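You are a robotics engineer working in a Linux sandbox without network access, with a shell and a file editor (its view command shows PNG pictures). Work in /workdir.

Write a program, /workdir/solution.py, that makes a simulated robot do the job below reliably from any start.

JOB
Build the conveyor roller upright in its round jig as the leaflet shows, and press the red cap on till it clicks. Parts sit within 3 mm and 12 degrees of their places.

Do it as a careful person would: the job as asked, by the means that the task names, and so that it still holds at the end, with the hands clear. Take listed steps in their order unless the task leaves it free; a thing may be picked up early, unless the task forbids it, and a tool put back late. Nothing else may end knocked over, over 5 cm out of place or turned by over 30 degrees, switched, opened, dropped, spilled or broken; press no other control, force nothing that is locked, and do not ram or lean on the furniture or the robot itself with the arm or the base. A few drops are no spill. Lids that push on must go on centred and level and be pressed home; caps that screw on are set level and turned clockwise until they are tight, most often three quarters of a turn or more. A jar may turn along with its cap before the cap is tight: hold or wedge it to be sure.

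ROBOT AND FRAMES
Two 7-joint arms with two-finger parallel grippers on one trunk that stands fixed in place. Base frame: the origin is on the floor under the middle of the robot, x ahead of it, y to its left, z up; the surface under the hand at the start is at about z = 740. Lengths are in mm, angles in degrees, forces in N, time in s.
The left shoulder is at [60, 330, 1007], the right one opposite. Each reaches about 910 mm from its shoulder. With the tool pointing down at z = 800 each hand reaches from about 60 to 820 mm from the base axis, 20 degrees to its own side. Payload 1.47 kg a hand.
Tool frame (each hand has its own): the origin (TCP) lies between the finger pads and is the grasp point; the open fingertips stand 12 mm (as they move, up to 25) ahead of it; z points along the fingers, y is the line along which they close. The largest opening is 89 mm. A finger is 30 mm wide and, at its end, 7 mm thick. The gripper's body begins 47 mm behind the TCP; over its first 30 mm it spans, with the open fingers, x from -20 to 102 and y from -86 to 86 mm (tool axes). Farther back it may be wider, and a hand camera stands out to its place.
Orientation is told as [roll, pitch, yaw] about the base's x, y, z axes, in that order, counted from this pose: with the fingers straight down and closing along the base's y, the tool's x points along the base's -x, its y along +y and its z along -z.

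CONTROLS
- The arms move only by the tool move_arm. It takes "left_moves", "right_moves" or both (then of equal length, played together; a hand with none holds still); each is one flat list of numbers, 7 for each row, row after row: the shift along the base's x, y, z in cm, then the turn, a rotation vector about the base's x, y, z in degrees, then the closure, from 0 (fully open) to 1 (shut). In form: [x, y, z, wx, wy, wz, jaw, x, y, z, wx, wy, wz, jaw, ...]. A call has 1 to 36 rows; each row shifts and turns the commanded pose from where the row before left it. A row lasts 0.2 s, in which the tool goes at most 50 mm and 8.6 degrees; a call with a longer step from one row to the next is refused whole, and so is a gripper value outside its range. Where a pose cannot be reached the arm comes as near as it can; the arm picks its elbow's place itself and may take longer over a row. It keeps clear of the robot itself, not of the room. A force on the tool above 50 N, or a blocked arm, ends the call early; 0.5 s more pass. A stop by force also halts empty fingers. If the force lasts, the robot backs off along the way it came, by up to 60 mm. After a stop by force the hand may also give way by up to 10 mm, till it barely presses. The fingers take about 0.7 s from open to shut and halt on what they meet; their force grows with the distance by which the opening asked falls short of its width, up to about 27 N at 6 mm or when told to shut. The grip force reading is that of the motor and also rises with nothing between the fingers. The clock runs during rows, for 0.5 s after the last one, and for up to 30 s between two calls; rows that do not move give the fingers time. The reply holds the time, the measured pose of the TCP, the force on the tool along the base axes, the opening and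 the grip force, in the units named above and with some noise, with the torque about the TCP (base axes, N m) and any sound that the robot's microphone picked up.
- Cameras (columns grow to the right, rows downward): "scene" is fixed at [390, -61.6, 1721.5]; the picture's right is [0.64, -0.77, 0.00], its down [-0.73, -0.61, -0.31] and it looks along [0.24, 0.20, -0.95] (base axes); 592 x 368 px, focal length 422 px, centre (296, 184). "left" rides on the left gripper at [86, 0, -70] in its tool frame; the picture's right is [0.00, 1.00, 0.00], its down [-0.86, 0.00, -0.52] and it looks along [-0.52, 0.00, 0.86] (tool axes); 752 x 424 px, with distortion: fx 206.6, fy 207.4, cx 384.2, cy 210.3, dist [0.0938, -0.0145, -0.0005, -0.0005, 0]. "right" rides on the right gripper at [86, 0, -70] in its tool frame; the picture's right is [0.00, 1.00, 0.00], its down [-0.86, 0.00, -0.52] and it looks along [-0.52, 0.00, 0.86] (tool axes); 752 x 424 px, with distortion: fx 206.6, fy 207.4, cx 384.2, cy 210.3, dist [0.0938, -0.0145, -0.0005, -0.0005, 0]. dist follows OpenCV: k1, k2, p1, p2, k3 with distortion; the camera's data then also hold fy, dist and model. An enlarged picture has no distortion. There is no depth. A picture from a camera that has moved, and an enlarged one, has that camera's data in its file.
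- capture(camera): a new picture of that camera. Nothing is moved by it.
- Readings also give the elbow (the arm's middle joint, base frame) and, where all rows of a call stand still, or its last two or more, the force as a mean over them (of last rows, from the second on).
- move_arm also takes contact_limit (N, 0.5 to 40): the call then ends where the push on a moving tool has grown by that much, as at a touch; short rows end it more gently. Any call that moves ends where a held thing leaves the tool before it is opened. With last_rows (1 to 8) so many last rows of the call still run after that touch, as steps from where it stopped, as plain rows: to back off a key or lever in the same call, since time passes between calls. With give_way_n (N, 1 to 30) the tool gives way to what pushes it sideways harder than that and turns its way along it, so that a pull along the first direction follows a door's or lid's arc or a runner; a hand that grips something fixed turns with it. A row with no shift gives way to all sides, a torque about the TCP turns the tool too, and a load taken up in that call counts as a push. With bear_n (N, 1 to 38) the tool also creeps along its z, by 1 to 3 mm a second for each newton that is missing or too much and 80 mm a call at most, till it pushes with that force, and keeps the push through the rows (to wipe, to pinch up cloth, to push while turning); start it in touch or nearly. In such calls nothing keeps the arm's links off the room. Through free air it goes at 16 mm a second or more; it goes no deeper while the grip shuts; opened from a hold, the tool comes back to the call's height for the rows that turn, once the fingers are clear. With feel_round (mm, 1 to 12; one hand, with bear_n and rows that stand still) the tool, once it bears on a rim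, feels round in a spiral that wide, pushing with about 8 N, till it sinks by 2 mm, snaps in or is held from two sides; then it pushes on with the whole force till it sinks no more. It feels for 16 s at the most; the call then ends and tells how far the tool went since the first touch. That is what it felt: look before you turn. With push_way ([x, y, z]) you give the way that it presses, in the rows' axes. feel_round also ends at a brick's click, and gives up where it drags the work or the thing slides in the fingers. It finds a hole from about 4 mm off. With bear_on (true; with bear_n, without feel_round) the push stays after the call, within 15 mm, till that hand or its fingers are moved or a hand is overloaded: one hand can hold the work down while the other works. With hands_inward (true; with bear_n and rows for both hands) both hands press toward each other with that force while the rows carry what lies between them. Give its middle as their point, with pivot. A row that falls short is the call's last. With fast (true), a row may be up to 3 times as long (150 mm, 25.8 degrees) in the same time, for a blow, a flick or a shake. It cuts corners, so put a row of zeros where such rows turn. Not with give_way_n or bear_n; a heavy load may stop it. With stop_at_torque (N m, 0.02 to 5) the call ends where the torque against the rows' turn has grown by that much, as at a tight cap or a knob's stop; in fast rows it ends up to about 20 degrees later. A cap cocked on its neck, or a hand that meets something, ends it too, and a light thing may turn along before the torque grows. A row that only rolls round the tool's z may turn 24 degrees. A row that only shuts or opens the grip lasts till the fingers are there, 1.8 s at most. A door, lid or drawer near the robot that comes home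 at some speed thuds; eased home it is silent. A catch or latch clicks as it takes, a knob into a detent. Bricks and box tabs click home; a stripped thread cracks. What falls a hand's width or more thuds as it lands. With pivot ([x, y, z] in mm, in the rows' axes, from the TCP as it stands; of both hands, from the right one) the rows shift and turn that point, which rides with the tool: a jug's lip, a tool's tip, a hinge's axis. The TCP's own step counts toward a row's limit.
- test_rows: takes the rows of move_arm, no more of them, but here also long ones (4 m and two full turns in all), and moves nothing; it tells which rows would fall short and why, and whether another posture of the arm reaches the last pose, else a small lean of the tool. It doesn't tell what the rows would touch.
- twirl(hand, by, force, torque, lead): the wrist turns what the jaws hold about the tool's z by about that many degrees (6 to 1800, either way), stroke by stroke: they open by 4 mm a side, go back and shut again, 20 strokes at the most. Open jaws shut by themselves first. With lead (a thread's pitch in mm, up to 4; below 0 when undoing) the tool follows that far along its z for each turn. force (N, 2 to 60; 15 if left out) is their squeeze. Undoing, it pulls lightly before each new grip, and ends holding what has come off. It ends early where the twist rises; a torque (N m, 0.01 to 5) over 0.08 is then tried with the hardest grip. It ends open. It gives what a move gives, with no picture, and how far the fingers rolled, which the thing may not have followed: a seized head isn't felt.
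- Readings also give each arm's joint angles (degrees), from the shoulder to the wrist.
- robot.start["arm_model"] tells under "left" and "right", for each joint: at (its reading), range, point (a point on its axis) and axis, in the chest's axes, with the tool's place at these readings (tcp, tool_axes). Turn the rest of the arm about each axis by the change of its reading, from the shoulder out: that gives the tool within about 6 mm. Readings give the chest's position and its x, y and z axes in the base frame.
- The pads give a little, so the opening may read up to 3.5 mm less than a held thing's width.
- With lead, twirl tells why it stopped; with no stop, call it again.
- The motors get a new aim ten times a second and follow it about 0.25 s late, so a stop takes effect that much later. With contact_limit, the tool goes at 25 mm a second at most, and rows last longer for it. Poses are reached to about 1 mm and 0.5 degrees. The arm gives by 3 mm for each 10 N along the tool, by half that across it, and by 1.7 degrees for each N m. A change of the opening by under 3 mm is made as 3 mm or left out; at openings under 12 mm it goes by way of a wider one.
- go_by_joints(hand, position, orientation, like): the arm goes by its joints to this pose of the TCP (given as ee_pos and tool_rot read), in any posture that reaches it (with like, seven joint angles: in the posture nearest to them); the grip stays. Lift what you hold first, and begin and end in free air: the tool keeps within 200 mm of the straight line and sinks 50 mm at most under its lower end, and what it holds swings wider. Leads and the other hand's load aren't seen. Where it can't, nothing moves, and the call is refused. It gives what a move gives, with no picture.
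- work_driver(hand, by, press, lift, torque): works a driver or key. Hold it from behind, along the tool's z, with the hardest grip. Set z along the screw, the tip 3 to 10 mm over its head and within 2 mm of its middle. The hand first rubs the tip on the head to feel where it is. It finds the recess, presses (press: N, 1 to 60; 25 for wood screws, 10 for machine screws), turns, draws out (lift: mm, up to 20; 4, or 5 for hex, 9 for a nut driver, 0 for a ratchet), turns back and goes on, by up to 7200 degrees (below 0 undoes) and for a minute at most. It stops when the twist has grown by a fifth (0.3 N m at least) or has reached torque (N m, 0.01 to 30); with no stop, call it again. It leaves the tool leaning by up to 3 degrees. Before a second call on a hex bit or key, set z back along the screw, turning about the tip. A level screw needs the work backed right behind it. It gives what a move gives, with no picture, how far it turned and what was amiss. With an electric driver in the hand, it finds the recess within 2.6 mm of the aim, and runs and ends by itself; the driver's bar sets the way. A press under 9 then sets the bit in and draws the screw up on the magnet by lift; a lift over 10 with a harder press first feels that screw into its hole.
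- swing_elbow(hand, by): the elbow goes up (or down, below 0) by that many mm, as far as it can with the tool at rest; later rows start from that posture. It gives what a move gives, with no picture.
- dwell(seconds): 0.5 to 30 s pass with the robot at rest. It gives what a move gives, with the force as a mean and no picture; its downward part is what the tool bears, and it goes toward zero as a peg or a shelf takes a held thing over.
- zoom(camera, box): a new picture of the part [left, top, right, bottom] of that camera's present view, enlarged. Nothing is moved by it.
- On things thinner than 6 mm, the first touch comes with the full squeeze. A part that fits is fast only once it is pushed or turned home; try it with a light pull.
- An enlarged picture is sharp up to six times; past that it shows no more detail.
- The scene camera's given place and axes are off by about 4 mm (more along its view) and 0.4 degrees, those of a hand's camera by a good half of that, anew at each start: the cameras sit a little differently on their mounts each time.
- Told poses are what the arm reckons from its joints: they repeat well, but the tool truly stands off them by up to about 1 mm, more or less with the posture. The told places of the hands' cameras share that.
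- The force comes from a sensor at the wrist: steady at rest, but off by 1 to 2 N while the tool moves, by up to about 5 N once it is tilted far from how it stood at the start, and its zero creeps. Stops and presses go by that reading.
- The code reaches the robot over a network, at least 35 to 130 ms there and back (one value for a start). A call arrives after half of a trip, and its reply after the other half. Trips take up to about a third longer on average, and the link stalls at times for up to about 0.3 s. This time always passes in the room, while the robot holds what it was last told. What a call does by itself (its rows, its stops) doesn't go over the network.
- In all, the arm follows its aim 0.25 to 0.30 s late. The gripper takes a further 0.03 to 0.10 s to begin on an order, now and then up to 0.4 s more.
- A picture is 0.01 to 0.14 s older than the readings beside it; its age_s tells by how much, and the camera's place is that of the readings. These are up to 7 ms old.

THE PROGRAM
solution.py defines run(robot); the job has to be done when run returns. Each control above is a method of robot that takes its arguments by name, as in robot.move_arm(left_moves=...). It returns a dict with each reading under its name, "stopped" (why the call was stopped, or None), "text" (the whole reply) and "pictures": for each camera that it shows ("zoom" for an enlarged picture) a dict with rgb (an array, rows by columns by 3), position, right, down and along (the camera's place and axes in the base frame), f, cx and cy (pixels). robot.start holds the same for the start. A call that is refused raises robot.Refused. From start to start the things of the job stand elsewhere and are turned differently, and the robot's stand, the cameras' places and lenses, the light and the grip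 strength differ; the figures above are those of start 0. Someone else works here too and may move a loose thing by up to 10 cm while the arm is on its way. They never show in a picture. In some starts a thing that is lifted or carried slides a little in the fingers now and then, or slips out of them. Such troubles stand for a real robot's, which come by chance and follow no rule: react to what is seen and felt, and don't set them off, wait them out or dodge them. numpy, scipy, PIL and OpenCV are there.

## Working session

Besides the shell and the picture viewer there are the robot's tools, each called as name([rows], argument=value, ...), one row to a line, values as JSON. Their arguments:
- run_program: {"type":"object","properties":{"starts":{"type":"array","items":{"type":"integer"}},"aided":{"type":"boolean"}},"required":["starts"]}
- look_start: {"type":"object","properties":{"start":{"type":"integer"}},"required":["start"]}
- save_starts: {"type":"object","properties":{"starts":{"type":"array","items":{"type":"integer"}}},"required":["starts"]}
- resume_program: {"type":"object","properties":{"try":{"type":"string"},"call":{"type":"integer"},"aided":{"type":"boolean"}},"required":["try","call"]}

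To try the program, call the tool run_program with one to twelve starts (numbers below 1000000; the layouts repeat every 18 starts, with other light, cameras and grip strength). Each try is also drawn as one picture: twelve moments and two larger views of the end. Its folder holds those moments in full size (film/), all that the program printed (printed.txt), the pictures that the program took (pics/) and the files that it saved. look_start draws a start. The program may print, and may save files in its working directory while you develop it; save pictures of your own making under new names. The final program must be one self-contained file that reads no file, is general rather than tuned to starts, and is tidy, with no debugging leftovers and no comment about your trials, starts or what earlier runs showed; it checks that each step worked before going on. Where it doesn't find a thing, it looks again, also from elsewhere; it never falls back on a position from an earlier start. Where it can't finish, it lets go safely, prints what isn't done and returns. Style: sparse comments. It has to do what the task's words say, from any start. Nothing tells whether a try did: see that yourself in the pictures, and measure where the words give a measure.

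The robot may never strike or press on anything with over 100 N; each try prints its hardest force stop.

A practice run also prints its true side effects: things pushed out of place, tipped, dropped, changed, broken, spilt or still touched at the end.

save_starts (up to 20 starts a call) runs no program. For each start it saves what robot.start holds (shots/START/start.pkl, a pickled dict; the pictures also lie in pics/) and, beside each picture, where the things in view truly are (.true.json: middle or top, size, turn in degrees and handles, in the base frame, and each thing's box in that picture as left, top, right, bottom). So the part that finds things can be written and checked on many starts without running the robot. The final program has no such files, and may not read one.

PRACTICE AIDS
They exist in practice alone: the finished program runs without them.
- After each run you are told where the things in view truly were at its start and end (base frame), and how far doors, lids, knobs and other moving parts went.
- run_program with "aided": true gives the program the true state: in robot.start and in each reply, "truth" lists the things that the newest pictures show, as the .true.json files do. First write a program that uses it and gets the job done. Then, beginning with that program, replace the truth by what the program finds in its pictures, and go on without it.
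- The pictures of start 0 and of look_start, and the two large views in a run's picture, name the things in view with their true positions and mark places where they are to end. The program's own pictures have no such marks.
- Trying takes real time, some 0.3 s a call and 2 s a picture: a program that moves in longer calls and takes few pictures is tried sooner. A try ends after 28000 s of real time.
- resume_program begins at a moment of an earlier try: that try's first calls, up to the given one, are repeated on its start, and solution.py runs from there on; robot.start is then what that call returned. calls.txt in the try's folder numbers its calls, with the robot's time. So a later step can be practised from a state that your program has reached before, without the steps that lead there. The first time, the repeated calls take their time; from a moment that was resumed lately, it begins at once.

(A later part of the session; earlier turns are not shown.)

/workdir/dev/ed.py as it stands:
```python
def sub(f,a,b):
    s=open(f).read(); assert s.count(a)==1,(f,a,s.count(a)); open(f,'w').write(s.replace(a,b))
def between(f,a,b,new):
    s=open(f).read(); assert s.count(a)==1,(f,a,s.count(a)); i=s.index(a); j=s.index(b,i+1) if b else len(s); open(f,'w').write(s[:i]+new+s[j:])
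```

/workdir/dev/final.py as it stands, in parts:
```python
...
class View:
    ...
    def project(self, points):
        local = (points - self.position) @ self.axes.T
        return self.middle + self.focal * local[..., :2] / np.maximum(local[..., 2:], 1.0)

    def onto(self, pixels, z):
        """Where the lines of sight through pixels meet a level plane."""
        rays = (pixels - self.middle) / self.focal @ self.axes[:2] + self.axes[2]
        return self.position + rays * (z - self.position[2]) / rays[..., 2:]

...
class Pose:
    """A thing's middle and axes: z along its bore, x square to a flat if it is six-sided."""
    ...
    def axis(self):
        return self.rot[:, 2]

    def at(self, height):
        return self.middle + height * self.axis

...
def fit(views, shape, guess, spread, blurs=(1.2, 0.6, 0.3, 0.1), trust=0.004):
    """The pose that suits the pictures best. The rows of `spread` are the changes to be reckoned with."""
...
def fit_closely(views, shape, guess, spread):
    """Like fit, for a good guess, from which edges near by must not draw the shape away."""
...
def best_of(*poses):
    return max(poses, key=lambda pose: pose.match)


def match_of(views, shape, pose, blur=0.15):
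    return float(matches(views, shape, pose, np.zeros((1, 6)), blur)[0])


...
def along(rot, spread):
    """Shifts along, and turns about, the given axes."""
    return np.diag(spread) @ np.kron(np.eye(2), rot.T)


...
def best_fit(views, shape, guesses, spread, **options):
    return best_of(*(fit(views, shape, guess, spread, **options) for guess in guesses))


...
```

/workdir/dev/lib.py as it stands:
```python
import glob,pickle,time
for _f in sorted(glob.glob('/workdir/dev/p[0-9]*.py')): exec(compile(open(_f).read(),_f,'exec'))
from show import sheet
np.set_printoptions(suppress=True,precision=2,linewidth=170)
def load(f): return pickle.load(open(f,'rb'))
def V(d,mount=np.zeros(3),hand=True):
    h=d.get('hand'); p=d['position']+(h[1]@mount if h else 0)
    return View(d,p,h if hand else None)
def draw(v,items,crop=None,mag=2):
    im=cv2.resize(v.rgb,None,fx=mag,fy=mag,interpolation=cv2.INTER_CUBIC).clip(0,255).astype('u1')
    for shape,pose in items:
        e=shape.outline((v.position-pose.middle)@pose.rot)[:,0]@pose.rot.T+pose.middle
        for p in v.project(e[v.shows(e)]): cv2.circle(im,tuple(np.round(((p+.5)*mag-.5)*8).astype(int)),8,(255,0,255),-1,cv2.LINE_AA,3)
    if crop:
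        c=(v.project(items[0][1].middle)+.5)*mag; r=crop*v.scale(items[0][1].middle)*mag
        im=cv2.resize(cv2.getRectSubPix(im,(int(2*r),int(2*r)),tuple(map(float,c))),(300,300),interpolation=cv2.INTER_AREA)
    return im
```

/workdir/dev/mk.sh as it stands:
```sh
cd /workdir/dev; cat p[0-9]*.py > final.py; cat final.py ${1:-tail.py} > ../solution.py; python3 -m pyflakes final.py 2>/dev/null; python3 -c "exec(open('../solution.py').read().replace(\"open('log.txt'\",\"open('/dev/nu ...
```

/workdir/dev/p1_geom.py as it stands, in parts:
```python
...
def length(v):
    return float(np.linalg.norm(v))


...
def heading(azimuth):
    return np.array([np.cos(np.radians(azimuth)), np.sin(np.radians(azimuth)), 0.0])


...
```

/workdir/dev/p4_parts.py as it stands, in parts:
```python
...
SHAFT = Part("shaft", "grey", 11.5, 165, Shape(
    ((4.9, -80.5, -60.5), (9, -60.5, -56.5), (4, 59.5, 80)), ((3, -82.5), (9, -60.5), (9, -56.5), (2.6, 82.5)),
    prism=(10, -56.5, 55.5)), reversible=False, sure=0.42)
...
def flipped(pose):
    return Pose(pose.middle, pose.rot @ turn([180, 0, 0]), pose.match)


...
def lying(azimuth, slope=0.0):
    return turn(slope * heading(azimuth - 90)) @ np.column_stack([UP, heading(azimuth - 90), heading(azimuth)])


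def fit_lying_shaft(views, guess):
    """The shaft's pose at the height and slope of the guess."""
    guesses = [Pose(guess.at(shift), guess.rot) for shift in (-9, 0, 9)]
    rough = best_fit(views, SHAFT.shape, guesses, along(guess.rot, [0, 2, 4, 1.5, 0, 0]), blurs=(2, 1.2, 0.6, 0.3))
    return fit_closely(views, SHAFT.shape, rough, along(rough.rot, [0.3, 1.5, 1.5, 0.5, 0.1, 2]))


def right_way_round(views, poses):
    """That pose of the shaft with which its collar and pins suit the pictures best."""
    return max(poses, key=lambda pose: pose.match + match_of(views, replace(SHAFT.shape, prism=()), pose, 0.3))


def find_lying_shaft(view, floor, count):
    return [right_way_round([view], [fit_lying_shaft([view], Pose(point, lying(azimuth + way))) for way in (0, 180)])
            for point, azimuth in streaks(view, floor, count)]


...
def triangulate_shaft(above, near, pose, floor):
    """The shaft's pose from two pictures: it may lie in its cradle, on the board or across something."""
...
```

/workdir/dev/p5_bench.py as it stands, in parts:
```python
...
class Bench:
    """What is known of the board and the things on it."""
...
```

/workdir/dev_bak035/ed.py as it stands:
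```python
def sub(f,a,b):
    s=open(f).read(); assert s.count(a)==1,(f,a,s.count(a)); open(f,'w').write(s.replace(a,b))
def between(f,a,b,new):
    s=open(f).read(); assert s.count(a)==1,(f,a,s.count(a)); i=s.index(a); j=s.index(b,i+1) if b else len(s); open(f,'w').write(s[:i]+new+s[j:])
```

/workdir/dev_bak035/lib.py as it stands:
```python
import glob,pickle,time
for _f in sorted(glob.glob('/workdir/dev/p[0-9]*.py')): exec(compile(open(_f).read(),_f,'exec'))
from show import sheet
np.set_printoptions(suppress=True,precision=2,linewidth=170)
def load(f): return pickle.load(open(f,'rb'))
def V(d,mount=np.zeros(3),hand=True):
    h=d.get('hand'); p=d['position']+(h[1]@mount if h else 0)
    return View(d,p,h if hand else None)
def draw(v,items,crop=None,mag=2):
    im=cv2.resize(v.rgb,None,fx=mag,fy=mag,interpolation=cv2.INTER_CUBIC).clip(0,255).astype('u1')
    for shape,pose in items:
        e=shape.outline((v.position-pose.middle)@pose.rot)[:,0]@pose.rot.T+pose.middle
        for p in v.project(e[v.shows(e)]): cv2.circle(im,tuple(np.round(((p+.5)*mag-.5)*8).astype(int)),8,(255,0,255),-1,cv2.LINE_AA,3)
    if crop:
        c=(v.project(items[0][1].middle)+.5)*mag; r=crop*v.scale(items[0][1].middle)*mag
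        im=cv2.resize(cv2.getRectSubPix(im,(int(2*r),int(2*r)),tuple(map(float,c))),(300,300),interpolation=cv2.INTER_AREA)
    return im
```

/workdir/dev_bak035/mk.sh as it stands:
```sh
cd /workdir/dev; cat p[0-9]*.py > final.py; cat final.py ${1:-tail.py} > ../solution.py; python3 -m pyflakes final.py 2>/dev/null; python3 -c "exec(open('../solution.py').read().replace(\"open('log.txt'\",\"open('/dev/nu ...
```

```bash
cd /workdir/dev && cat > e2.py <<'E'
from ed import *
between('p4_parts.py','    guesses = [Pose(guess.at(shift), guess.rot) for shift in (-9, 0, 9)]','    return fit_closely(views, SHAFT.shape, rough,','''    spread = along(guess.rot, [0, 2, 4, 1.5, 0, 0])
    in_line = fit(views, SHAFT.shape, guess, spread, blurs=(2, 1.2, 0.6, 0.3))
    shifted = sorted((Pose(in_line.at(shift), in_line.rot) for shift in range(-42, 43, 2)),
                     key=lambda pose: -match_of(views, SHAFT.shape, pose, 0.8))
    rough = best_of(in_line, best_fit(views, SHAFT.shape, shifted[:4:3], spread, blurs=(1.2, 0.6, 0.3)))
''')
E
python3 e2.py
cat > t_scan.py <<'E'
from lib import *
import sys
data=load('/tmp/shaftviews.pkl')[int(sys.argv[1])::2]
rng=np.random.default_rng(1); bad=0; bad2=0; t=time.time()
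b0=Bench(); 
for name,a,b,mid,tilt,az,tr in data:
    A,B=V(a),V(b); tr=np.array(tr)
    flip=rng.choice([0,180]); g=Pose(np.r_[A.onto(A.project(tr),760.)]+heading(az)*rng.uniform(-25,25)+heading(az+90)*rng.uniform(-3,3),lying(az+flip+rng.uniform(-4,4)))
    p=right_way_round([A],[fit_lying_shaft([A],w) for w in (g,flipped(g))])
    p=best_of(p,*find_lying_shaft(A,746.,2))
    e1=length((p.middle-tr)[:2])>6 or p.axis@heading(az)<0.999
    q=triangulate_shaft(A,B,p,746.)
    e2=length(q.middle-tr)>3 or q.axis@heading(az)<0.998
    bad+=e1; bad2+=e2
    if e1 or e2: print(name,(p.middle-tr).round(1),round(p.axis@heading(az),4),round(p.match,2),'|',(q.middle-tr).round(1),round(q.axis@heading(az),3),round(q.match,2))
print(sys.argv[1],len(data),bad,bad2,time.time()-t)
E
export OMP_NUM_THREADS=1; (timeout 570 python3 t_scan.py 0 > /tmp/o.txt &  timeout 570 python3 t_scan.py 1 > /tmp/n.txt; wait); cat /tmp/o.txt /tmp/n.txt
```

```text
030_start18 [-5.8 -2.8 -7.1] 1.0 0.27 | [-0.4  0.3 -0.5] 1.0 0.41
033_start78 [-1.7  1.4 -7.2] 0.9986 0.25 | [-0.1 -0.3 -0.4] 1.0 0.4
035_start93 [-1.6  1.8 -7.2] 0.9987 0.24 | [ 0.1 -0.1 -0.4] 1.0 0.4
036_start112 [-1.9  1.9 -7.2] 0.9985 0.22 | [ 0.2  0.1 -0.4] 1.0 0.38
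0 33 4 0 358.543381690979
033_start72 [-1.2  2.7 -7.2] 0.9985 0.24 | [ 0.7  0.9 -0.4] 1.0 0.42
036_start111 [-5.7 -3.4 -7. ] 1.0 0.27 | [-0.2 -0.7 -0.4] 1.0 0.41
036_start113 [-1.7  2.8 -7. ] 0.9988 0.25 | [ 0.3  1.  -0.2] 1.0 0.46
037_start131 [-6.  -1.9 -7. ] 1.0 0.26 | [-0.2  0.4 -0.4] 1.0 0.45
038_start126 [-1.3  1.7 -7.2] 0.9988 0.24 | [-0.5  0.1 -0.1] 1.0 0.31
1 33 5 0 360.0259711742401
```

```bash
cd /workdir && sh dev/mk.sh && python3 -m pyflakes dev/final.py 2>&1 | head; tail -5 solution.py; cd dev && OMP_NUM_THREADS=1 timeout 400 python3 t_layouts.py 3 80 | tail -8
```

```text
python3.13: No module named pyflakes
_run = run
def run(robot):
    try: _run(_Spy(robot))
    except Exception: _p(traceback.format_exc()); print(traceback.format_exc()[-600:])
    pickle.dump(_views, open('views.pkl', 'wb'))
nopass left yellow bush [737. 174. 753.] [569.  62. 787.] [  4.  58. -11.  81. -89. -36.  65.] 20 True True
nopass left orange gear [778. 322. 754.] [ 653. -184.  787.] [ 11.  48. -11.  90. -82.  18. 112.] 22 True True
straight 77 nopass 2 relay 1 bulge [11.26 35.77 46.84] time [0.18 0.27 0.29] j6>0 0.35
```

run_program(starts=[132,133,144,145,146,147,148,149], aided=true)

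```text
start 132: the program ran to its end; ended at 614 s after 374 calls; force stops 0; side effects: none; picture: runs/039_start132/film.png
truly, at the start (base frame, mm): round roller jig middle [664.0, 53.0, 766.0], turned -66.0 degrees; six-sided roller shaft middle [550.0, -10.0, 767.0], turned -100.0 degrees; black conveyor wheel middle [673.0, 177.0, 753.0], turned -7.0 degrees; long white spacer middle [718.0, -93.0, 764.0], turned 88.0 degrees; black conveyor wheel middle [550.0, 259.0, 753.0], turned 7.0 degrees; short blue spacer middle [639.0, -179.0, 757.0], turned 113.0 degrees; black conveyor wheel middle [493.0, -44.0, 753.0], turned -140.0 degrees; orange drive gear middle [478.0, -228.0, 754.0], turned 116.0 degrees; yellow bearing bush middle [495.0, -168.0, 753.0], turned 83.0 degrees; red retaining cap middle [577.0, -223.0, 753.0], turned 162.0 degrees; roller kit board middle [625.0, -10.0, 754.0], turned -90.0 degrees
truly, at the end (base frame, mm): round roller jig middle [664.0, 53.0, 766.0], turned -66.0 degrees; six-sided roller shaft middle [664.0, 53.0, 847.0], turned 0.0 degrees; black conveyor wheel middle [664.0, 53.0, 798.0], turned 0.0 degrees; long white spacer middle [664.0, 53.0, 823.0], turned 99.0 degrees; black conveyor wheel middle [664.0, 53.0, 884.0], turned -1.0 degrees; short blue spacer middle [665.0, 53.0, 866.0], turned 123.0 degrees; black conveyor wheel middle [665.0, 53.0, 848.0], turned -119.0 degrees; orange drive gear middle [664.0, 53.0, 899.0], turned 180.0 degrees; yellow bearing bush middle [664.0, 53.0, 914.0], turned 92.0 degrees; red retaining cap middle [664.0, 53.0, 929.0], turned 172.0 degrees

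start 133: the program ran to its end; ended at 691 s after 403 calls; force stops 0; side effects: none; picture: runs/039_start133/film.png
truly, at the start (base frame, mm): round roller jig middle [678.0, -71.0, 766.0], turned 178.0 degrees; six-sided roller shaft middle [600.0, -11.0, 767.0], turned -87.0 degrees; black conveyor wheel middle [626.0, 310.0, 753.0], turned -121.0 degrees; long white spacer middle [794.0, -201.0, 764.0], turned -176.0 degrees; black conveyor wheel middle [732.0, 109.0, 753.0], turned -54.0 degrees; short blue spacer middle [790.0, -79.0, 757.0], turned 140.0 degrees; black conveyor wheel middle [559.0, 229.0, 753.0], turned 25.0 degrees; orange drive gear middle [778.0, -260.0, 754.0], turned 156.0 degrees; yellow bearing bush middle [559.0, -76.0, 753.0], turned -57.0 degrees; red retaining cap middle [754.0, -94.0, 753.0], turned 179.0 degrees; blue resist-coated plate middle [222.0, 610.0, 1052.0], turned -90.0 degrees; blue resist-coated plate middle [192.0, 610.0, 1052.0], turned -90.0 degrees
truly, at the end (base frame, mm): round roller jig middle [678.0, -71.0, 766.0], turned 178.0 degrees; six-sided roller shaft middle [678.0, -71.0, 847.0], turned -9.0 degrees; black conveyor wheel middle [678.0, -71.0, 884.0], turned -131.0 degrees; long white spacer middle [679.0, -71.0, 823.0], turned -165.0 degrees; black conveyor wheel middle [679.0, -71.0, 798.0], turned -129.0 degrees; short blue spacer middle [678.0, -71.0, 866.0], turned 67.0 degrees; black conveyor wheel middle [678.0, -71.0, 848.0], turned -8.0 degrees; orange drive gear middle [678.0, -71.0, 899.0], turned 167.0 degrees; yellow bearing bush middle [679.0, -71.0, 914.0], turned -74.0 degrees; red retaining cap middle [678.0, -71.0, 929.0], turned 91.0 degrees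; plate cassette middle [140.0, 610.0, 979.0], turned -90.0 degrees
Setback: the left hand was stopped: stopped in row 6 (left hand): the held thing left the tool; the commanded pose is now the measured one.

start 144: the program ran to its end; ended at 624 s after 374 calls; force stops 0; side effects: none; picture: runs/039_start144/film.png
truly, at the start (base frame, mm): round roller jig middle [709.0, 32.0, 766.0], turned -38.0 degrees; six-sided roller shaft middle [600.0, -10.0, 767.0], turned -100.0 degrees; black conveyor wheel middle [588.0, 185.0, 753.0], turned 178.0 degrees; long white spacer middle [561.0, 131.0, 764.0], turned -30.0 degrees; black conveyor wheel middle [668.0, 326.0, 753.0], turned -9.0 degrees; short blue spacer middle [560.0, -2.0, 757.0], turned -66.0 degrees; black conveyor wheel middle [724.0, 240.0, 753.0], turned -76.0 degrees; orange drive gear middle [698.0, -197.0, 754.0], turned -39.0 degrees; yellow bearing bush middle [643.0, -101.0, 753.0], turned 134.0 degrees; red retaining cap middle [541.0, -271.0, 753.0], turned -119.0 degrees; blue resist-coated plate middle [222.0, 610.0, 1052.0], turned -90.0 degrees; plate cassette middle [140.0, 610.0, 979.0], turned -90.0 degrees
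truly, at the end (base frame, mm): round roller jig middle [709.0, 32.0, 766.0], turned -38.0 degrees; six-sided roller shaft middle [709.0, 32.0, 847.0], turned 3.0 degrees; black conveyor wheel middle [709.0, 32.0, 798.0], turned -112.0 degrees; long white spacer middle [709.0, 32.0, 823.0], turned 53.0 degrees; black conveyor wheel middle [709.0, 32.0, 884.0], turned -57.0 degrees; short blue spacer middle [709.0, 32.0, 866.0], turned -127.0 degrees; black conveyor wheel middle [709.0, 32.0, 848.0], turned -114.0 degrees; orange drive gear middle [709.0, 32.0, 899.0], turned 6.0 degrees; yellow bearing bush middle [709.0, 32.0, 914.0], turned 144.0 degrees; red retaining cap middle [709.0, 32.0, 929.0], turned -100.0 degrees; blue resist-coated plate middle [222.0, 610.0, 1052.0], turned -90.0 degrees; plate cassette middle [140.0, 610.0, 979.0], turned -90.0 degrees

start 145: the program ran to its end; ended at 681 s after 416 calls; force stops 0; side effects: none; picture: runs/039_start145/film.png
truly, at the start (base frame, mm): round roller jig middle [639.0, -45.0, 766.0], turned 152.0 degrees; six-sided roller shaft middle [550.0, -11.0, 767.0], turned -91.0 degrees; black conveyor wheel middle [550.0, 131.0, 753.0], turned -56.0 degrees; long white spacer middle [669.0, 67.0, 764.0], turned -69.0 degrees; black conveyor wheel middle [754.0, -117.0, 753.0], turned 164.0 degrees; short blue spacer middle [462.0, -164.0, 751.0], turned 98.0 degrees; black conveyor wheel middle [583.0, 238.0, 753.0], turned 104.0 degrees; orange drive gear middle [573.0, -178.0, 754.0], turned 97.0 degrees; yellow bearing bush middle [469.0, -238.0, 751.0], turned -107.0 degrees; red retaining cap middle [477.0, 49.0, 753.0], turned 65.0 degrees; roller kit board middle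 [625.0, -10.0, 754.0], turned -90.0 degrees
truly, at the end (base frame, mm): round roller jig middle [639.0, -45.0, 766.0], turned 152.0 degrees; six-sided roller shaft middle [639.0, -45.0, 847.0], turned -9.0 degrees; black conveyor wheel middle [640.0, -45.0, 848.0], turned -69.0 degrees; long white spacer middle [639.0, -45.0, 823.0], turned -69.0 degrees; black conveyor wheel middle [639.0, -45.0, 798.0], turned 111.0 degrees; short blue spacer middle [639.0, -45.0, 866.0], turned 98.0 degrees; black conveyor wheel middle [639.0, -45.0, 884.0], turned 110.0 degrees; orange drive gear middle [639.0, -45.0, 899.0], turned 111.0 degrees; yellow bearing bush middle [639.0, -45.0, 914.0], turned -70.0 degrees; red retaining cap middle [639.0, -45.0, 929.0], turned 45.0 degrees

start 146: the program ran to its end; ended at 717 s after 430 calls; force stops 0; side effects: none; picture: runs/039_start146/film.png
truly, at the start (base frame, mm): round roller jig middle [679.0, 67.0, 766.0], turned 150.0 degrees; six-sided roller shaft middle [550.0, -11.0, 767.0], turned -107.0 degrees; black conveyor wheel middle [634.0, 265.0, 753.0], turned 154.0 degrees; long white spacer middle [706.0, -176.0, 764.0], turned -70.0 degrees; black conveyor wheel middle [548.0, 245.0, 753.0], turned 122.0 degrees; short blue spacer middle [736.0, -221.0, 757.0], turned -56.0 degrees; black conveyor wheel middle [494.0, 65.0, 753.0], turned 15.0 degrees; orange drive gear middle [464.0, -11.0, 751.0], turned -11.0 degrees; yellow bearing bush middle [670.0, -112.0, 753.0], turned -38.0 degrees; red retaining cap middle [718.0, -128.0, 753.0], turned -153.0 degrees; blue resist-coated plate middle [172.0, 610.0, 1052.0], turned -90.0 degrees; blue resist-coated plate middle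 [142.0, 610.0, 1052.0], turned -90.0 degrees; blue resist-coated plate middle [112.0, 610.0, 1052.0], turned -90.0 degrees
truly, at the end (base frame, mm): round roller jig middle [679.0, 67.0, 766.0], turned 150.0 degrees; six-sided roller shaft middle [679.0, 67.0, 847.0], turned 0.0 degrees; black conveyor wheel middle [680.0, 67.0, 848.0], turned 119.0 degrees; long white spacer middle [680.0, 67.0, 823.0], turned -110.0 degrees; black conveyor wheel middle [679.0, 67.0, 884.0], turned 120.0 degrees; short blue spacer middle [680.0, 67.0, 866.0], turned -37.0 degrees; black conveyor wheel middle [679.0, 67.0, 798.0], turned 1.0 degrees; orange drive gear middle [680.0, 67.0, 899.0], turned 60.0 degrees; yellow bearing bush middle [680.0, 67.0, 914.0], turned -29.0 degrees; red retaining cap middle [679.0, 67.0, 929.0], turned -142.0 degrees; blue resist-coated plate middle [172.0, 610.0, 1052.0], turned -90.0 degrees; blue resist-coated plate middle [142.0, 610.0, 1052.0], turned -90.0 degrees; blue resist-coated plate middle [112.0, 610.0, 1052.0], turned -90.0 degrees; plate cassette middle [90.0, 610.0, 979.0], turned -90.0 degrees
Setback: the left hand was stopped: stopped in row 6 (left hand): the held thing left the tool; the commanded pose is now the measured one.

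start 147: the program ran to its end; ended at 616 s after 367 calls; force stops 0; side effects: none; picture: runs/039_start147/film.png
truly, at the start (base frame, mm): round roller jig middle [698.0, 46.0, 766.0], turned -179.0 degrees; six-sided roller shaft middle [600.0, -11.0, 767.0], turned -94.0 degrees; black conveyor wheel middle [654.0, 166.0, 753.0], turned 178.0 degrees; long white spacer middle [701.0, -33.0, 764.0], turned 54.0 degrees; black conveyor wheel middle [564.0, 247.0, 753.0], turned -144.0 degrees; short blue spacer middle [792.0, -255.0, 757.0], turned 101.0 degrees; black conveyor wheel middle [687.0, 290.0, 753.0], turned 142.0 degrees; orange drive gear middle [570.0, -207.0, 754.0], turned -12.0 degrees; yellow bearing bush middle [577.0, -309.0, 753.0], turned 37.0 degrees; red retaining cap middle [781.0, -130.0, 753.0], turned 57.0 degrees
truly, at the end (base frame, mm): round roller jig middle [698.0, 46.0, 766.0], turned -179.0 degrees; six-sided roller shaft middle [698.0, 46.0, 847.0], turned 1.0 degrees; black conveyor wheel middle [698.0, 46.0, 798.0], turned -180.0 degrees; long white spacer middle [698.0, 46.0, 823.0], turned -6.0 degrees; black conveyor wheel middle [699.0, 46.0, 848.0], turned -119.0 degrees; short blue spacer middle [699.0, 46.0, 866.0], turned 121.0 degrees; black conveyor wheel middle [699.0, 46.0, 884.0], turned 120.0 degrees; orange drive gear middle [699.0, 46.0, 899.0], turned -3.0 degrees; yellow bearing bush middle [698.0, 46.0, 914.0], turned 57.0 degrees; red retaining cap middle [698.0, 46.0, 929.0], turned 68.0 degrees; plate cassette middle [140.0, 610.0, 979.0], turned -90.0 degrees

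start 148: the program ran to its end; ended at 673 s after 404 calls; force stops 0; side effects: none; picture: runs/039_start148/film.png
truly, at the start (base frame, mm): round roller jig middle [649.0, -244.0, 766.0], turned -118.0 degrees; six-sided roller shaft middle [650.0, 39.0, 767.0], turned -35.0 degrees; black conveyor wheel middle [579.0, 78.0, 753.0], turned -10.0 degrees; long white spacer middle [795.0, -255.0, 764.0], turned 76.0 degrees; black conveyor wheel middle [740.0, 222.0, 753.0], turned -56.0 degrees; short blue spacer middle [598.0, -20.0, 757.0], turned -30.0 degrees; black conveyor wheel middle [567.0, 198.0, 751.0], turned 160.0 degrees; orange drive gear middle [599.0, -120.0, 754.0], turned 80.0 degrees; yellow bearing bush middle [842.0, -195.0, 753.0], turned -17.0 degrees; red retaining cap middle [718.0, 71.0, 753.0], turned 30.0 degrees; roller kit board middle [725.0, 40.0, 754.0], turned -90.0 degrees
truly, at the end (base frame, mm): round roller jig middle [649.0, -244.0, 766.0], turned -118.0 degrees; six-sided roller shaft middle [649.0, -244.0, 847.0], turned -68.0 degrees; black conveyor wheel middle [649.0, -244.0, 798.0], turned -8.0 degrees; long white spacer middle [649.0, -244.0, 823.0], turned 95.0 degrees; black conveyor wheel middle [649.0, -244.0, 884.0], turned -127.0 degrees; short blue spacer middle [649.0, -244.0, 866.0], turned -50.0 degrees; black conveyor wheel middle [649.0, -244.0, 848.0], turned 54.0 degrees; orange drive gear middle [649.0, -244.0, 899.0], turned 57.0 degrees; yellow bearing bush middle [649.0, -244.0, 914.0], turned -6.0 degrees; red retaining cap middle [649.0, -244.0, 929.0], turned 10.0 degrees

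start 149: the program ran to its end; ended at 640 s after 378 calls; force stops 0; side effects: none; picture: runs/039_start149/film.png
truly, at the start (base frame, mm): round roller jig middle [650.0, 49.0, 766.0], turned 96.0 degrees; six-sided roller shaft middle [550.0, -10.0, 767.0], turned -95.0 degrees; black conveyor wheel middle [487.0, 180.0, 753.0], turned 52.0 degrees; long white spacer middle [512.0, -106.0, 764.0], turned -169.0 degrees; black conveyor wheel middle [614.0, 185.0, 753.0], turned -13.0 degrees; short blue spacer middle [714.0, -145.0, 757.0], turned 63.0 degrees; black conveyor wheel middle [621.0, 276.0, 753.0], turned 139.0 degrees; orange drive gear middle [607.0, -299.0, 754.0], turned 164.0 degrees; yellow bearing bush middle [746.0, -43.0, 753.0], turned -58.0 degrees; red retaining cap middle [549.0, -216.0, 753.0], turned 50.0 degrees; roller kit board middle [625.0, -10.0, 754.0], turned -90.0 degrees
truly, at the end (base frame, mm): round roller jig middle [650.0, 49.0, 766.0], turned 96.0 degrees; six-sided roller shaft middle [650.0, 49.0, 847.0], turned 0.0 degrees; black conveyor wheel middle [651.0, 49.0, 848.0], turned 60.0 degrees; long white spacer middle [651.0, 49.0, 823.0], turned -149.0 degrees; black conveyor wheel middle [650.0, 49.0, 798.0], turned -58.0 degrees; short blue spacer middle [651.0, 49.0, 866.0], turned 75.0 degrees; black conveyor wheel middle [650.0, 49.0, 884.0], turned 121.0 degrees; orange drive gear middle [650.0, 49.0, 899.0], turned -180.0 degrees; yellow bearing bush middle [650.0, 48.0, 914.0], turned -58.0 degrees; red retaining cap middle [650.0, 49.0, 929.0], turned 61.0 degrees
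```

```bash
cd /workdir && for r in runs/039_*; do echo "== $r: $(grep -c ELBOW $r/log.txt) elbow, $(grep -c NOPASS $r/log.txt) nopass, $(grep -c BUG $r/log.txt) bug, $(grep -c refused $r/log.txt) refused, $(grep -c 'out of reach' $r/log.txt) short, $(grep -c lean[t] $r/log.txt) leant, $(grep -c -E 'heard:.*(click|snap)' $r/log.txt) clicks, $(grep -c put_aside$ $r/log.txt) aside"; grep -E '!!' $r/log.txt | cut -c1-140; done; grep -h -E "heard" runs/039_*/log.txt | sed 's/  */ /g' | cut -c1-150
```

```text
== runs/039_start132: 0 elbow, 0 nopass, 0 bug, 0 refused, 0 short, 0 leant, 1 clicks, 0 aside
== runs/039_start133: 0 elbow, 0 nopass, 0 bug, 0 refused, 0 short, 0 leant, 1 clicks, 0 aside
 181.4  274   thread !! Setback('the left hand was stopped: stopped in row 6 (left hand): the held thing left the tool; the commanded pose i
== runs/039_start144: 0 elbow, 0 nopass, 0 bug, 0 refused, 0 short, 0 leant, 1 clicks, 0 aside
== runs/039_start145: 0 elbow, 1 nopass, 0 bug, 4 refused, 0 short, 0 leant, 1 clicks, 1 aside
== runs/039_start146: 0 elbow, 0 nopass, 0 bug, 0 refused, 0 short, 0 leant, 1 clicks, 1 aside
 510.3  650   thread !! Setback('the left hand was stopped: stopped in row 6 (left hand): the held thing left the tool; the commanded pose i
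== runs/039_start147: 0 elbow, 0 nopass, 0 bug, 0 refused, 0 short, 0 leant, 1 clicks, 0 aside
== runs/039_start148: 5 elbow, 1 nopass, 0 bug, 1 refused, 0 short, 0 leant, 1 clicks, 1 aside
== runs/039_start149: 0 elbow, 0 nopass, 0 bug, 0 refused, 0 short, 0 leant, 1 clicks, 0 aside
 602.7 794 #365 right [674.1, 54.4, 963.7] F [0.05, -0.74, 23.22] w 0.0 None heard: snap
 181.4 274 #95 left [726.5, 109.0, 969.0] F [0.2, 0.1, -0.4] w 5.3 stopped in row 6 (left hand): the held thing left the tool; the comman heard: thud
 679.5 893 #394 right [690.8, -71.7, 964.1] F [-1.41, -0.75, 23.71] w 0.0 None heard: snap
 612.3 834 #365 right [713.9, 34.2, 964.2] F [-1.09, -1.14, 23.14] w 0.0 None heard: snap
 669.0 837 #403 right [652.1, -45.4, 962.7] F [-0.72, -1.37, 24.07] w 0.0 None heard: snap
 705.6 888 #421 left [692.2, 67.9, 962.9] F [-1.64, 1.19, 23.16] w 0.0 None heard: snap
 604.6 785 #358 right [703.4, 48.8, 964.0] F [-0.13, -1.49, 23.06] w 0.0 None heard: snap
 661.4 856 #394 right [660.2, -248.5, 963.2] F [-0.19, -0.18, 11.49] w 0.0 None heard: snap
 628.5 787 #369 right [657.8, 50.3, 964.3] F [-0.21, -0.18, 11.6] w 0.0 None heard: snap
```

View /workdir/runs/039_start146/film.png

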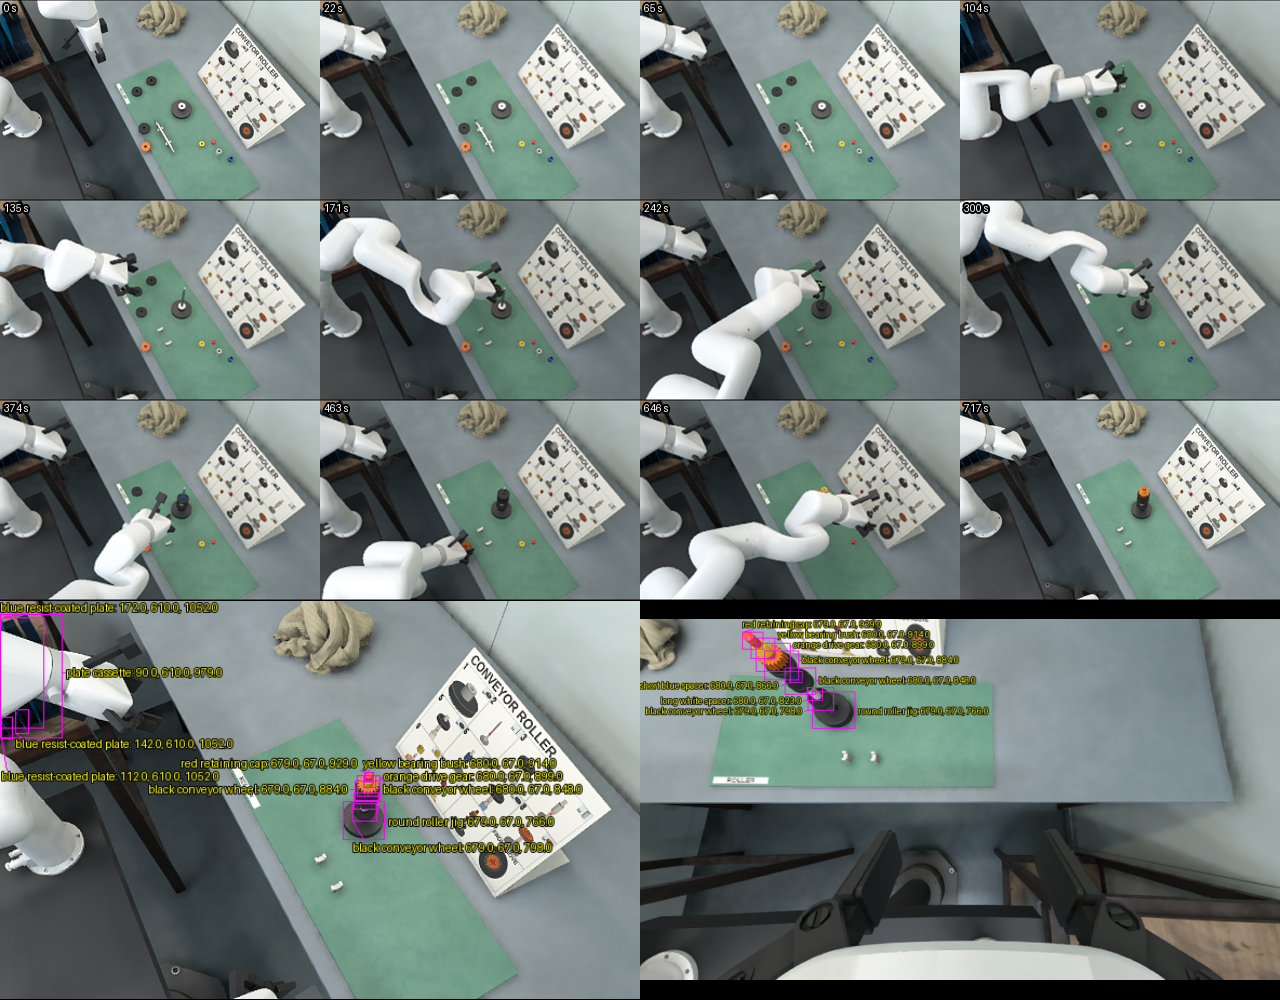

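```bash
cd /workdir && grep -B6 -A2 ELBOW runs/039_start148/log.txt | grep -v $'^\t' | sed 's/  */ /g' | cut -c1-220 | head -40; echo; grep -B3 -A6 NOPASS runs/039_start145/log.txt | sed 's/  */ /g' | cut -c1-220
```

```text
 175.8 244 way_on -> Reach(right [641.0, -246.0, 825.0] az 10 lean 47 cost 38) 
 175.8 244 thread Reach(right [641.0, -246.0, 825.0] az 10 lean 47 cost 38)
 182.1 252 look_in_hand -> view18 held [-11.2, -0.0, 19.3] lean 46.9 roll -0.0 m 0.64 w 48.8
 182.1 254 measure_tip -> True Pose([650.2, -244.2, 930.2] tilt 0.0@0 spin 48.9 m 0.41) v19
 187.6 261 look_in_hand -> view20 held [-11.3, -0.0, 19.3] lean 46.9 roll -0.0 m 0.63 w 48.8
 187.6 261 measure_tip -> True Pose([650.2, -243.9, 930.2] tilt 0.0@0 spin 49.5 m 0.64) v20
 204.3 290 ELBOW move_arm right [252.1, -378.7, 1228.9] [156.2, -33.5, -140.8, 133.8, 25.2, -32.5, -37.4]
 204.3 290 slide_down -> True foot 797.5 seat 791.1
 205.5 292 ELBOW move_arm right [252.0, -377.1, 1230.1] [156.8, -33.2, -141.2, 133.6, 26.1, -31.8, -37.8]
 206.9 293 ELBOW move_arm right [225.9, -390.1, 1246.9] [147.8, -28.6, -134.2, 146.1, 21.5, -37.3, -33.3]
 206.9 293 come_over right [462.5, -271.9, 1010.9] R
 213.0 299 measure_jig -> Pose([650.5, -243.6, 766.6] tilt 0.0@0 spin 0.0 m 0.56) v21
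--
 341.9 445 measure_tip -> True Pose([649.6, -244.3, 930.4] tilt 0.0@0 spin 51.8 m 0.40) v35
 344.6 448 look_in_hand -> view36 held [-11.6, -0.1, 18.8] lean 47.0 roll -0.0 m 0.64 w 48.8
 344.6 448 measure_tip -> True Pose([649.7, -243.9, 930.3] tilt 0.0@0 spin 51.9 m 0.66) v36
 359.4 471 slide_down -> True foot 841.0 seat 841.2
 362.0 473 come_over right [465.6, -270.7, 1011.1] R
 364.9 475 refused go_by_joints it found no way there; nothing moved [ 466. -271. 1012.] [ 1. -39. 12. 165. 26. 7. -19.]
 367.4 477 ELBOW go_by_joints right [54.1, -388.9, 1299.1] [51.5, -17.8, -37.2, 131.4, -29.4, 43.5, 46.5]
 369.9 479 ELBOW go_by_joints right [-27.9, -386.0, 1286.1] [25.5, -30.3, -14.0, 151.5, 7.8, 23.7, 6.8]
 372.8 482 measure_jig -> Pose([650.5, -243.6, 766.7] tilt 0.0@0 spin 0.0 m 0.56) v37
 372.8 483 inspect -> Pose([650.5, -244.0, 847.7] tilt 0.2@-36 spin 51.9 m 0.49) 

 539.1 649 look_in_hand -> view57 held [-10.5, -0.2, 25.3] lean 24.1 roll 4.3 m 0.78 w 22.1
 539.1 649 put_aside
 539.1 649 way_down -> Reach(right [641.0, 78.0, 780.0] az 41 lean 24 cost 32) 
 539.1 649 NOPASS right [42.2, 15.0, -3.2, 162.7, 50.3, -44.8, -1.7] [458.4, -236.7, 824.8] [160.9, -14.1, 70.0] [640.7, 78.2, 815.2] [-160.5, -61.3, -36.6] [640.7, 78.2, 780.2]
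 539.1 649 come_over right [640.7, 78.2, 815.2] R [36.3, 46.4, -1.3, 90.6, -2.7, 18.6, -3.8]
 543.0 654 refused go_by_joints it found no way there; nothing moved [ 641. 78. 1018.] [36. 29. -1. 78. -2. 49. -5.]
 544.5 656 refused go_by_joints it found no way there; nothing moved [ 619. 48. 1144.] [ 42. 7. -3. 108. 58. 3. -46.]
 544.5 656 refused go_by_joints it found no way there; nothing moved [ 619. 116. 1097.] [ 39. 18. -2. 93. 28. 26. -26.]
 544.5 657 refused go_by_joints it found no way there; nothing moved [ 641. 78. 1018.] [36. 29. -1. 78. -2. 49. -5.]
 568.9 685 put_aside -> Pose([642.6, 77.2, 752.9] tilt 0.0@-151 spin 50.7 m 0.78) 
```

```bash
cd /workdir && awk 'length>120{print FILENAME": "FNR": "length}' dev/p*.py; python3 - <<'E'
import ast,re,collections
s=open('/workdir/dev/final.py').read(); t=ast.parse(s)
names=collections.Counter(re.findall(r'[A-Za-z_]\w*',s))
for n in ast.walk(t):
    if isinstance(n,(ast.FunctionDef,ast.ClassDef)) and names[n.name]<2: print('unused def',n.name)
    if isinstance(n,ast.FunctionDef):
        st={x.id for x in ast.walk(n) if isinstance(x,ast.Name) and isinstance(x.ctx,ast.Store)}|{a.arg for a in n.args.args}
        ld={x.id for x in ast.walk(n) if isinstance(x,ast.Name) and isinstance(x.ctx,ast.Load)}
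        u=st-ld-{'_','self'}
        if u: print('unused local',n.name,u)
    if isinstance(n,ast.Attribute) and isinstance(n.ctx,ast.Store) and names[n.attr]<2: print('attr',n.attr)
for n in t.body:
    if isinstance(n,ast.Assign):
        for x in n.targets:
            if isinstance(x,ast.Name) and names[x.id]<2: print('unused const',x.id)
    if isinstance(n,(ast.Import,ast.ImportFrom)):
        for a in n.names:
            if names[a.asname or a.name]<2: print('unused import',a.name)
print(len(s.split('\n')),'lines'); print([l for l in s.split('\n') if re.search(r'open\(|truth|pickle|print\(',l)])
E
grep -n "#" dev/final.py
```

```text
dev/p2_arm.py: 243: 121
dev/p3_view.py: 161: 121
dev/p3_view.py: 162: 123
dev/p4_parts.py: 268: 124
dev/p5_bench.py: 96: 121
dev/p5_bench.py: 105: 127
dev/p5_bench.py: 306: 122
dev/p5_bench.py: 366: 123
dev/p5_bench.py: 408: 126
dev/p5_bench.py: 484: 121
dev/p6_job.py: 192: 123
unused def run
unused local outline {'eye'}
1990 lines
['                print(f"Setback: {trouble}.")', '                print(f"Setback: {trouble}.")', '        print("Not done: " + ", ".join(part.name for part in ORDER[len(job.bench.built):]) + ".")']
40:# ---------------------------------------------------------------- geometry
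102:# ---------------------------------------------------------------- arms
349:# ---------------------------------------------------------------- pictures
420:# ---------------------------------------------------------------- fitting shapes to pictures
476:    barrels: tuple          # radius, bottom, top
477:    rings: tuple            # radius, height
478:    hexagons: tuple = ()    # width across flats, height
480:    teeth: tuple = ()       # count, root radius, tip radius, height of the faces
481:    prism: tuple = ()       # width across flats, bottom, top
598:# ---------------------------------------------------------------- the parts
608:    sure: float = 0.6       # a match that leaves no doubt
662:# ---------------------------------------------------------------- finding parts
877:# ---------------------------------------------------------------- the bench
1087:# ---------------------------------------------------------------- planning
1140:    entry: np.ndarray = None    # where the hand comes down from with a part
1141:    onward: "Reach" = None      # where it takes the part that it grips here
1178:        # With the hand in line with the forearm, straight moves swing the elbow aside.
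1395:# ---------------------------------------------------------------- the job
1406:    # ---- getting about
1458:    # ---- looking
1636:    # ---- picking up and putting down
1787:    # ---- building
```

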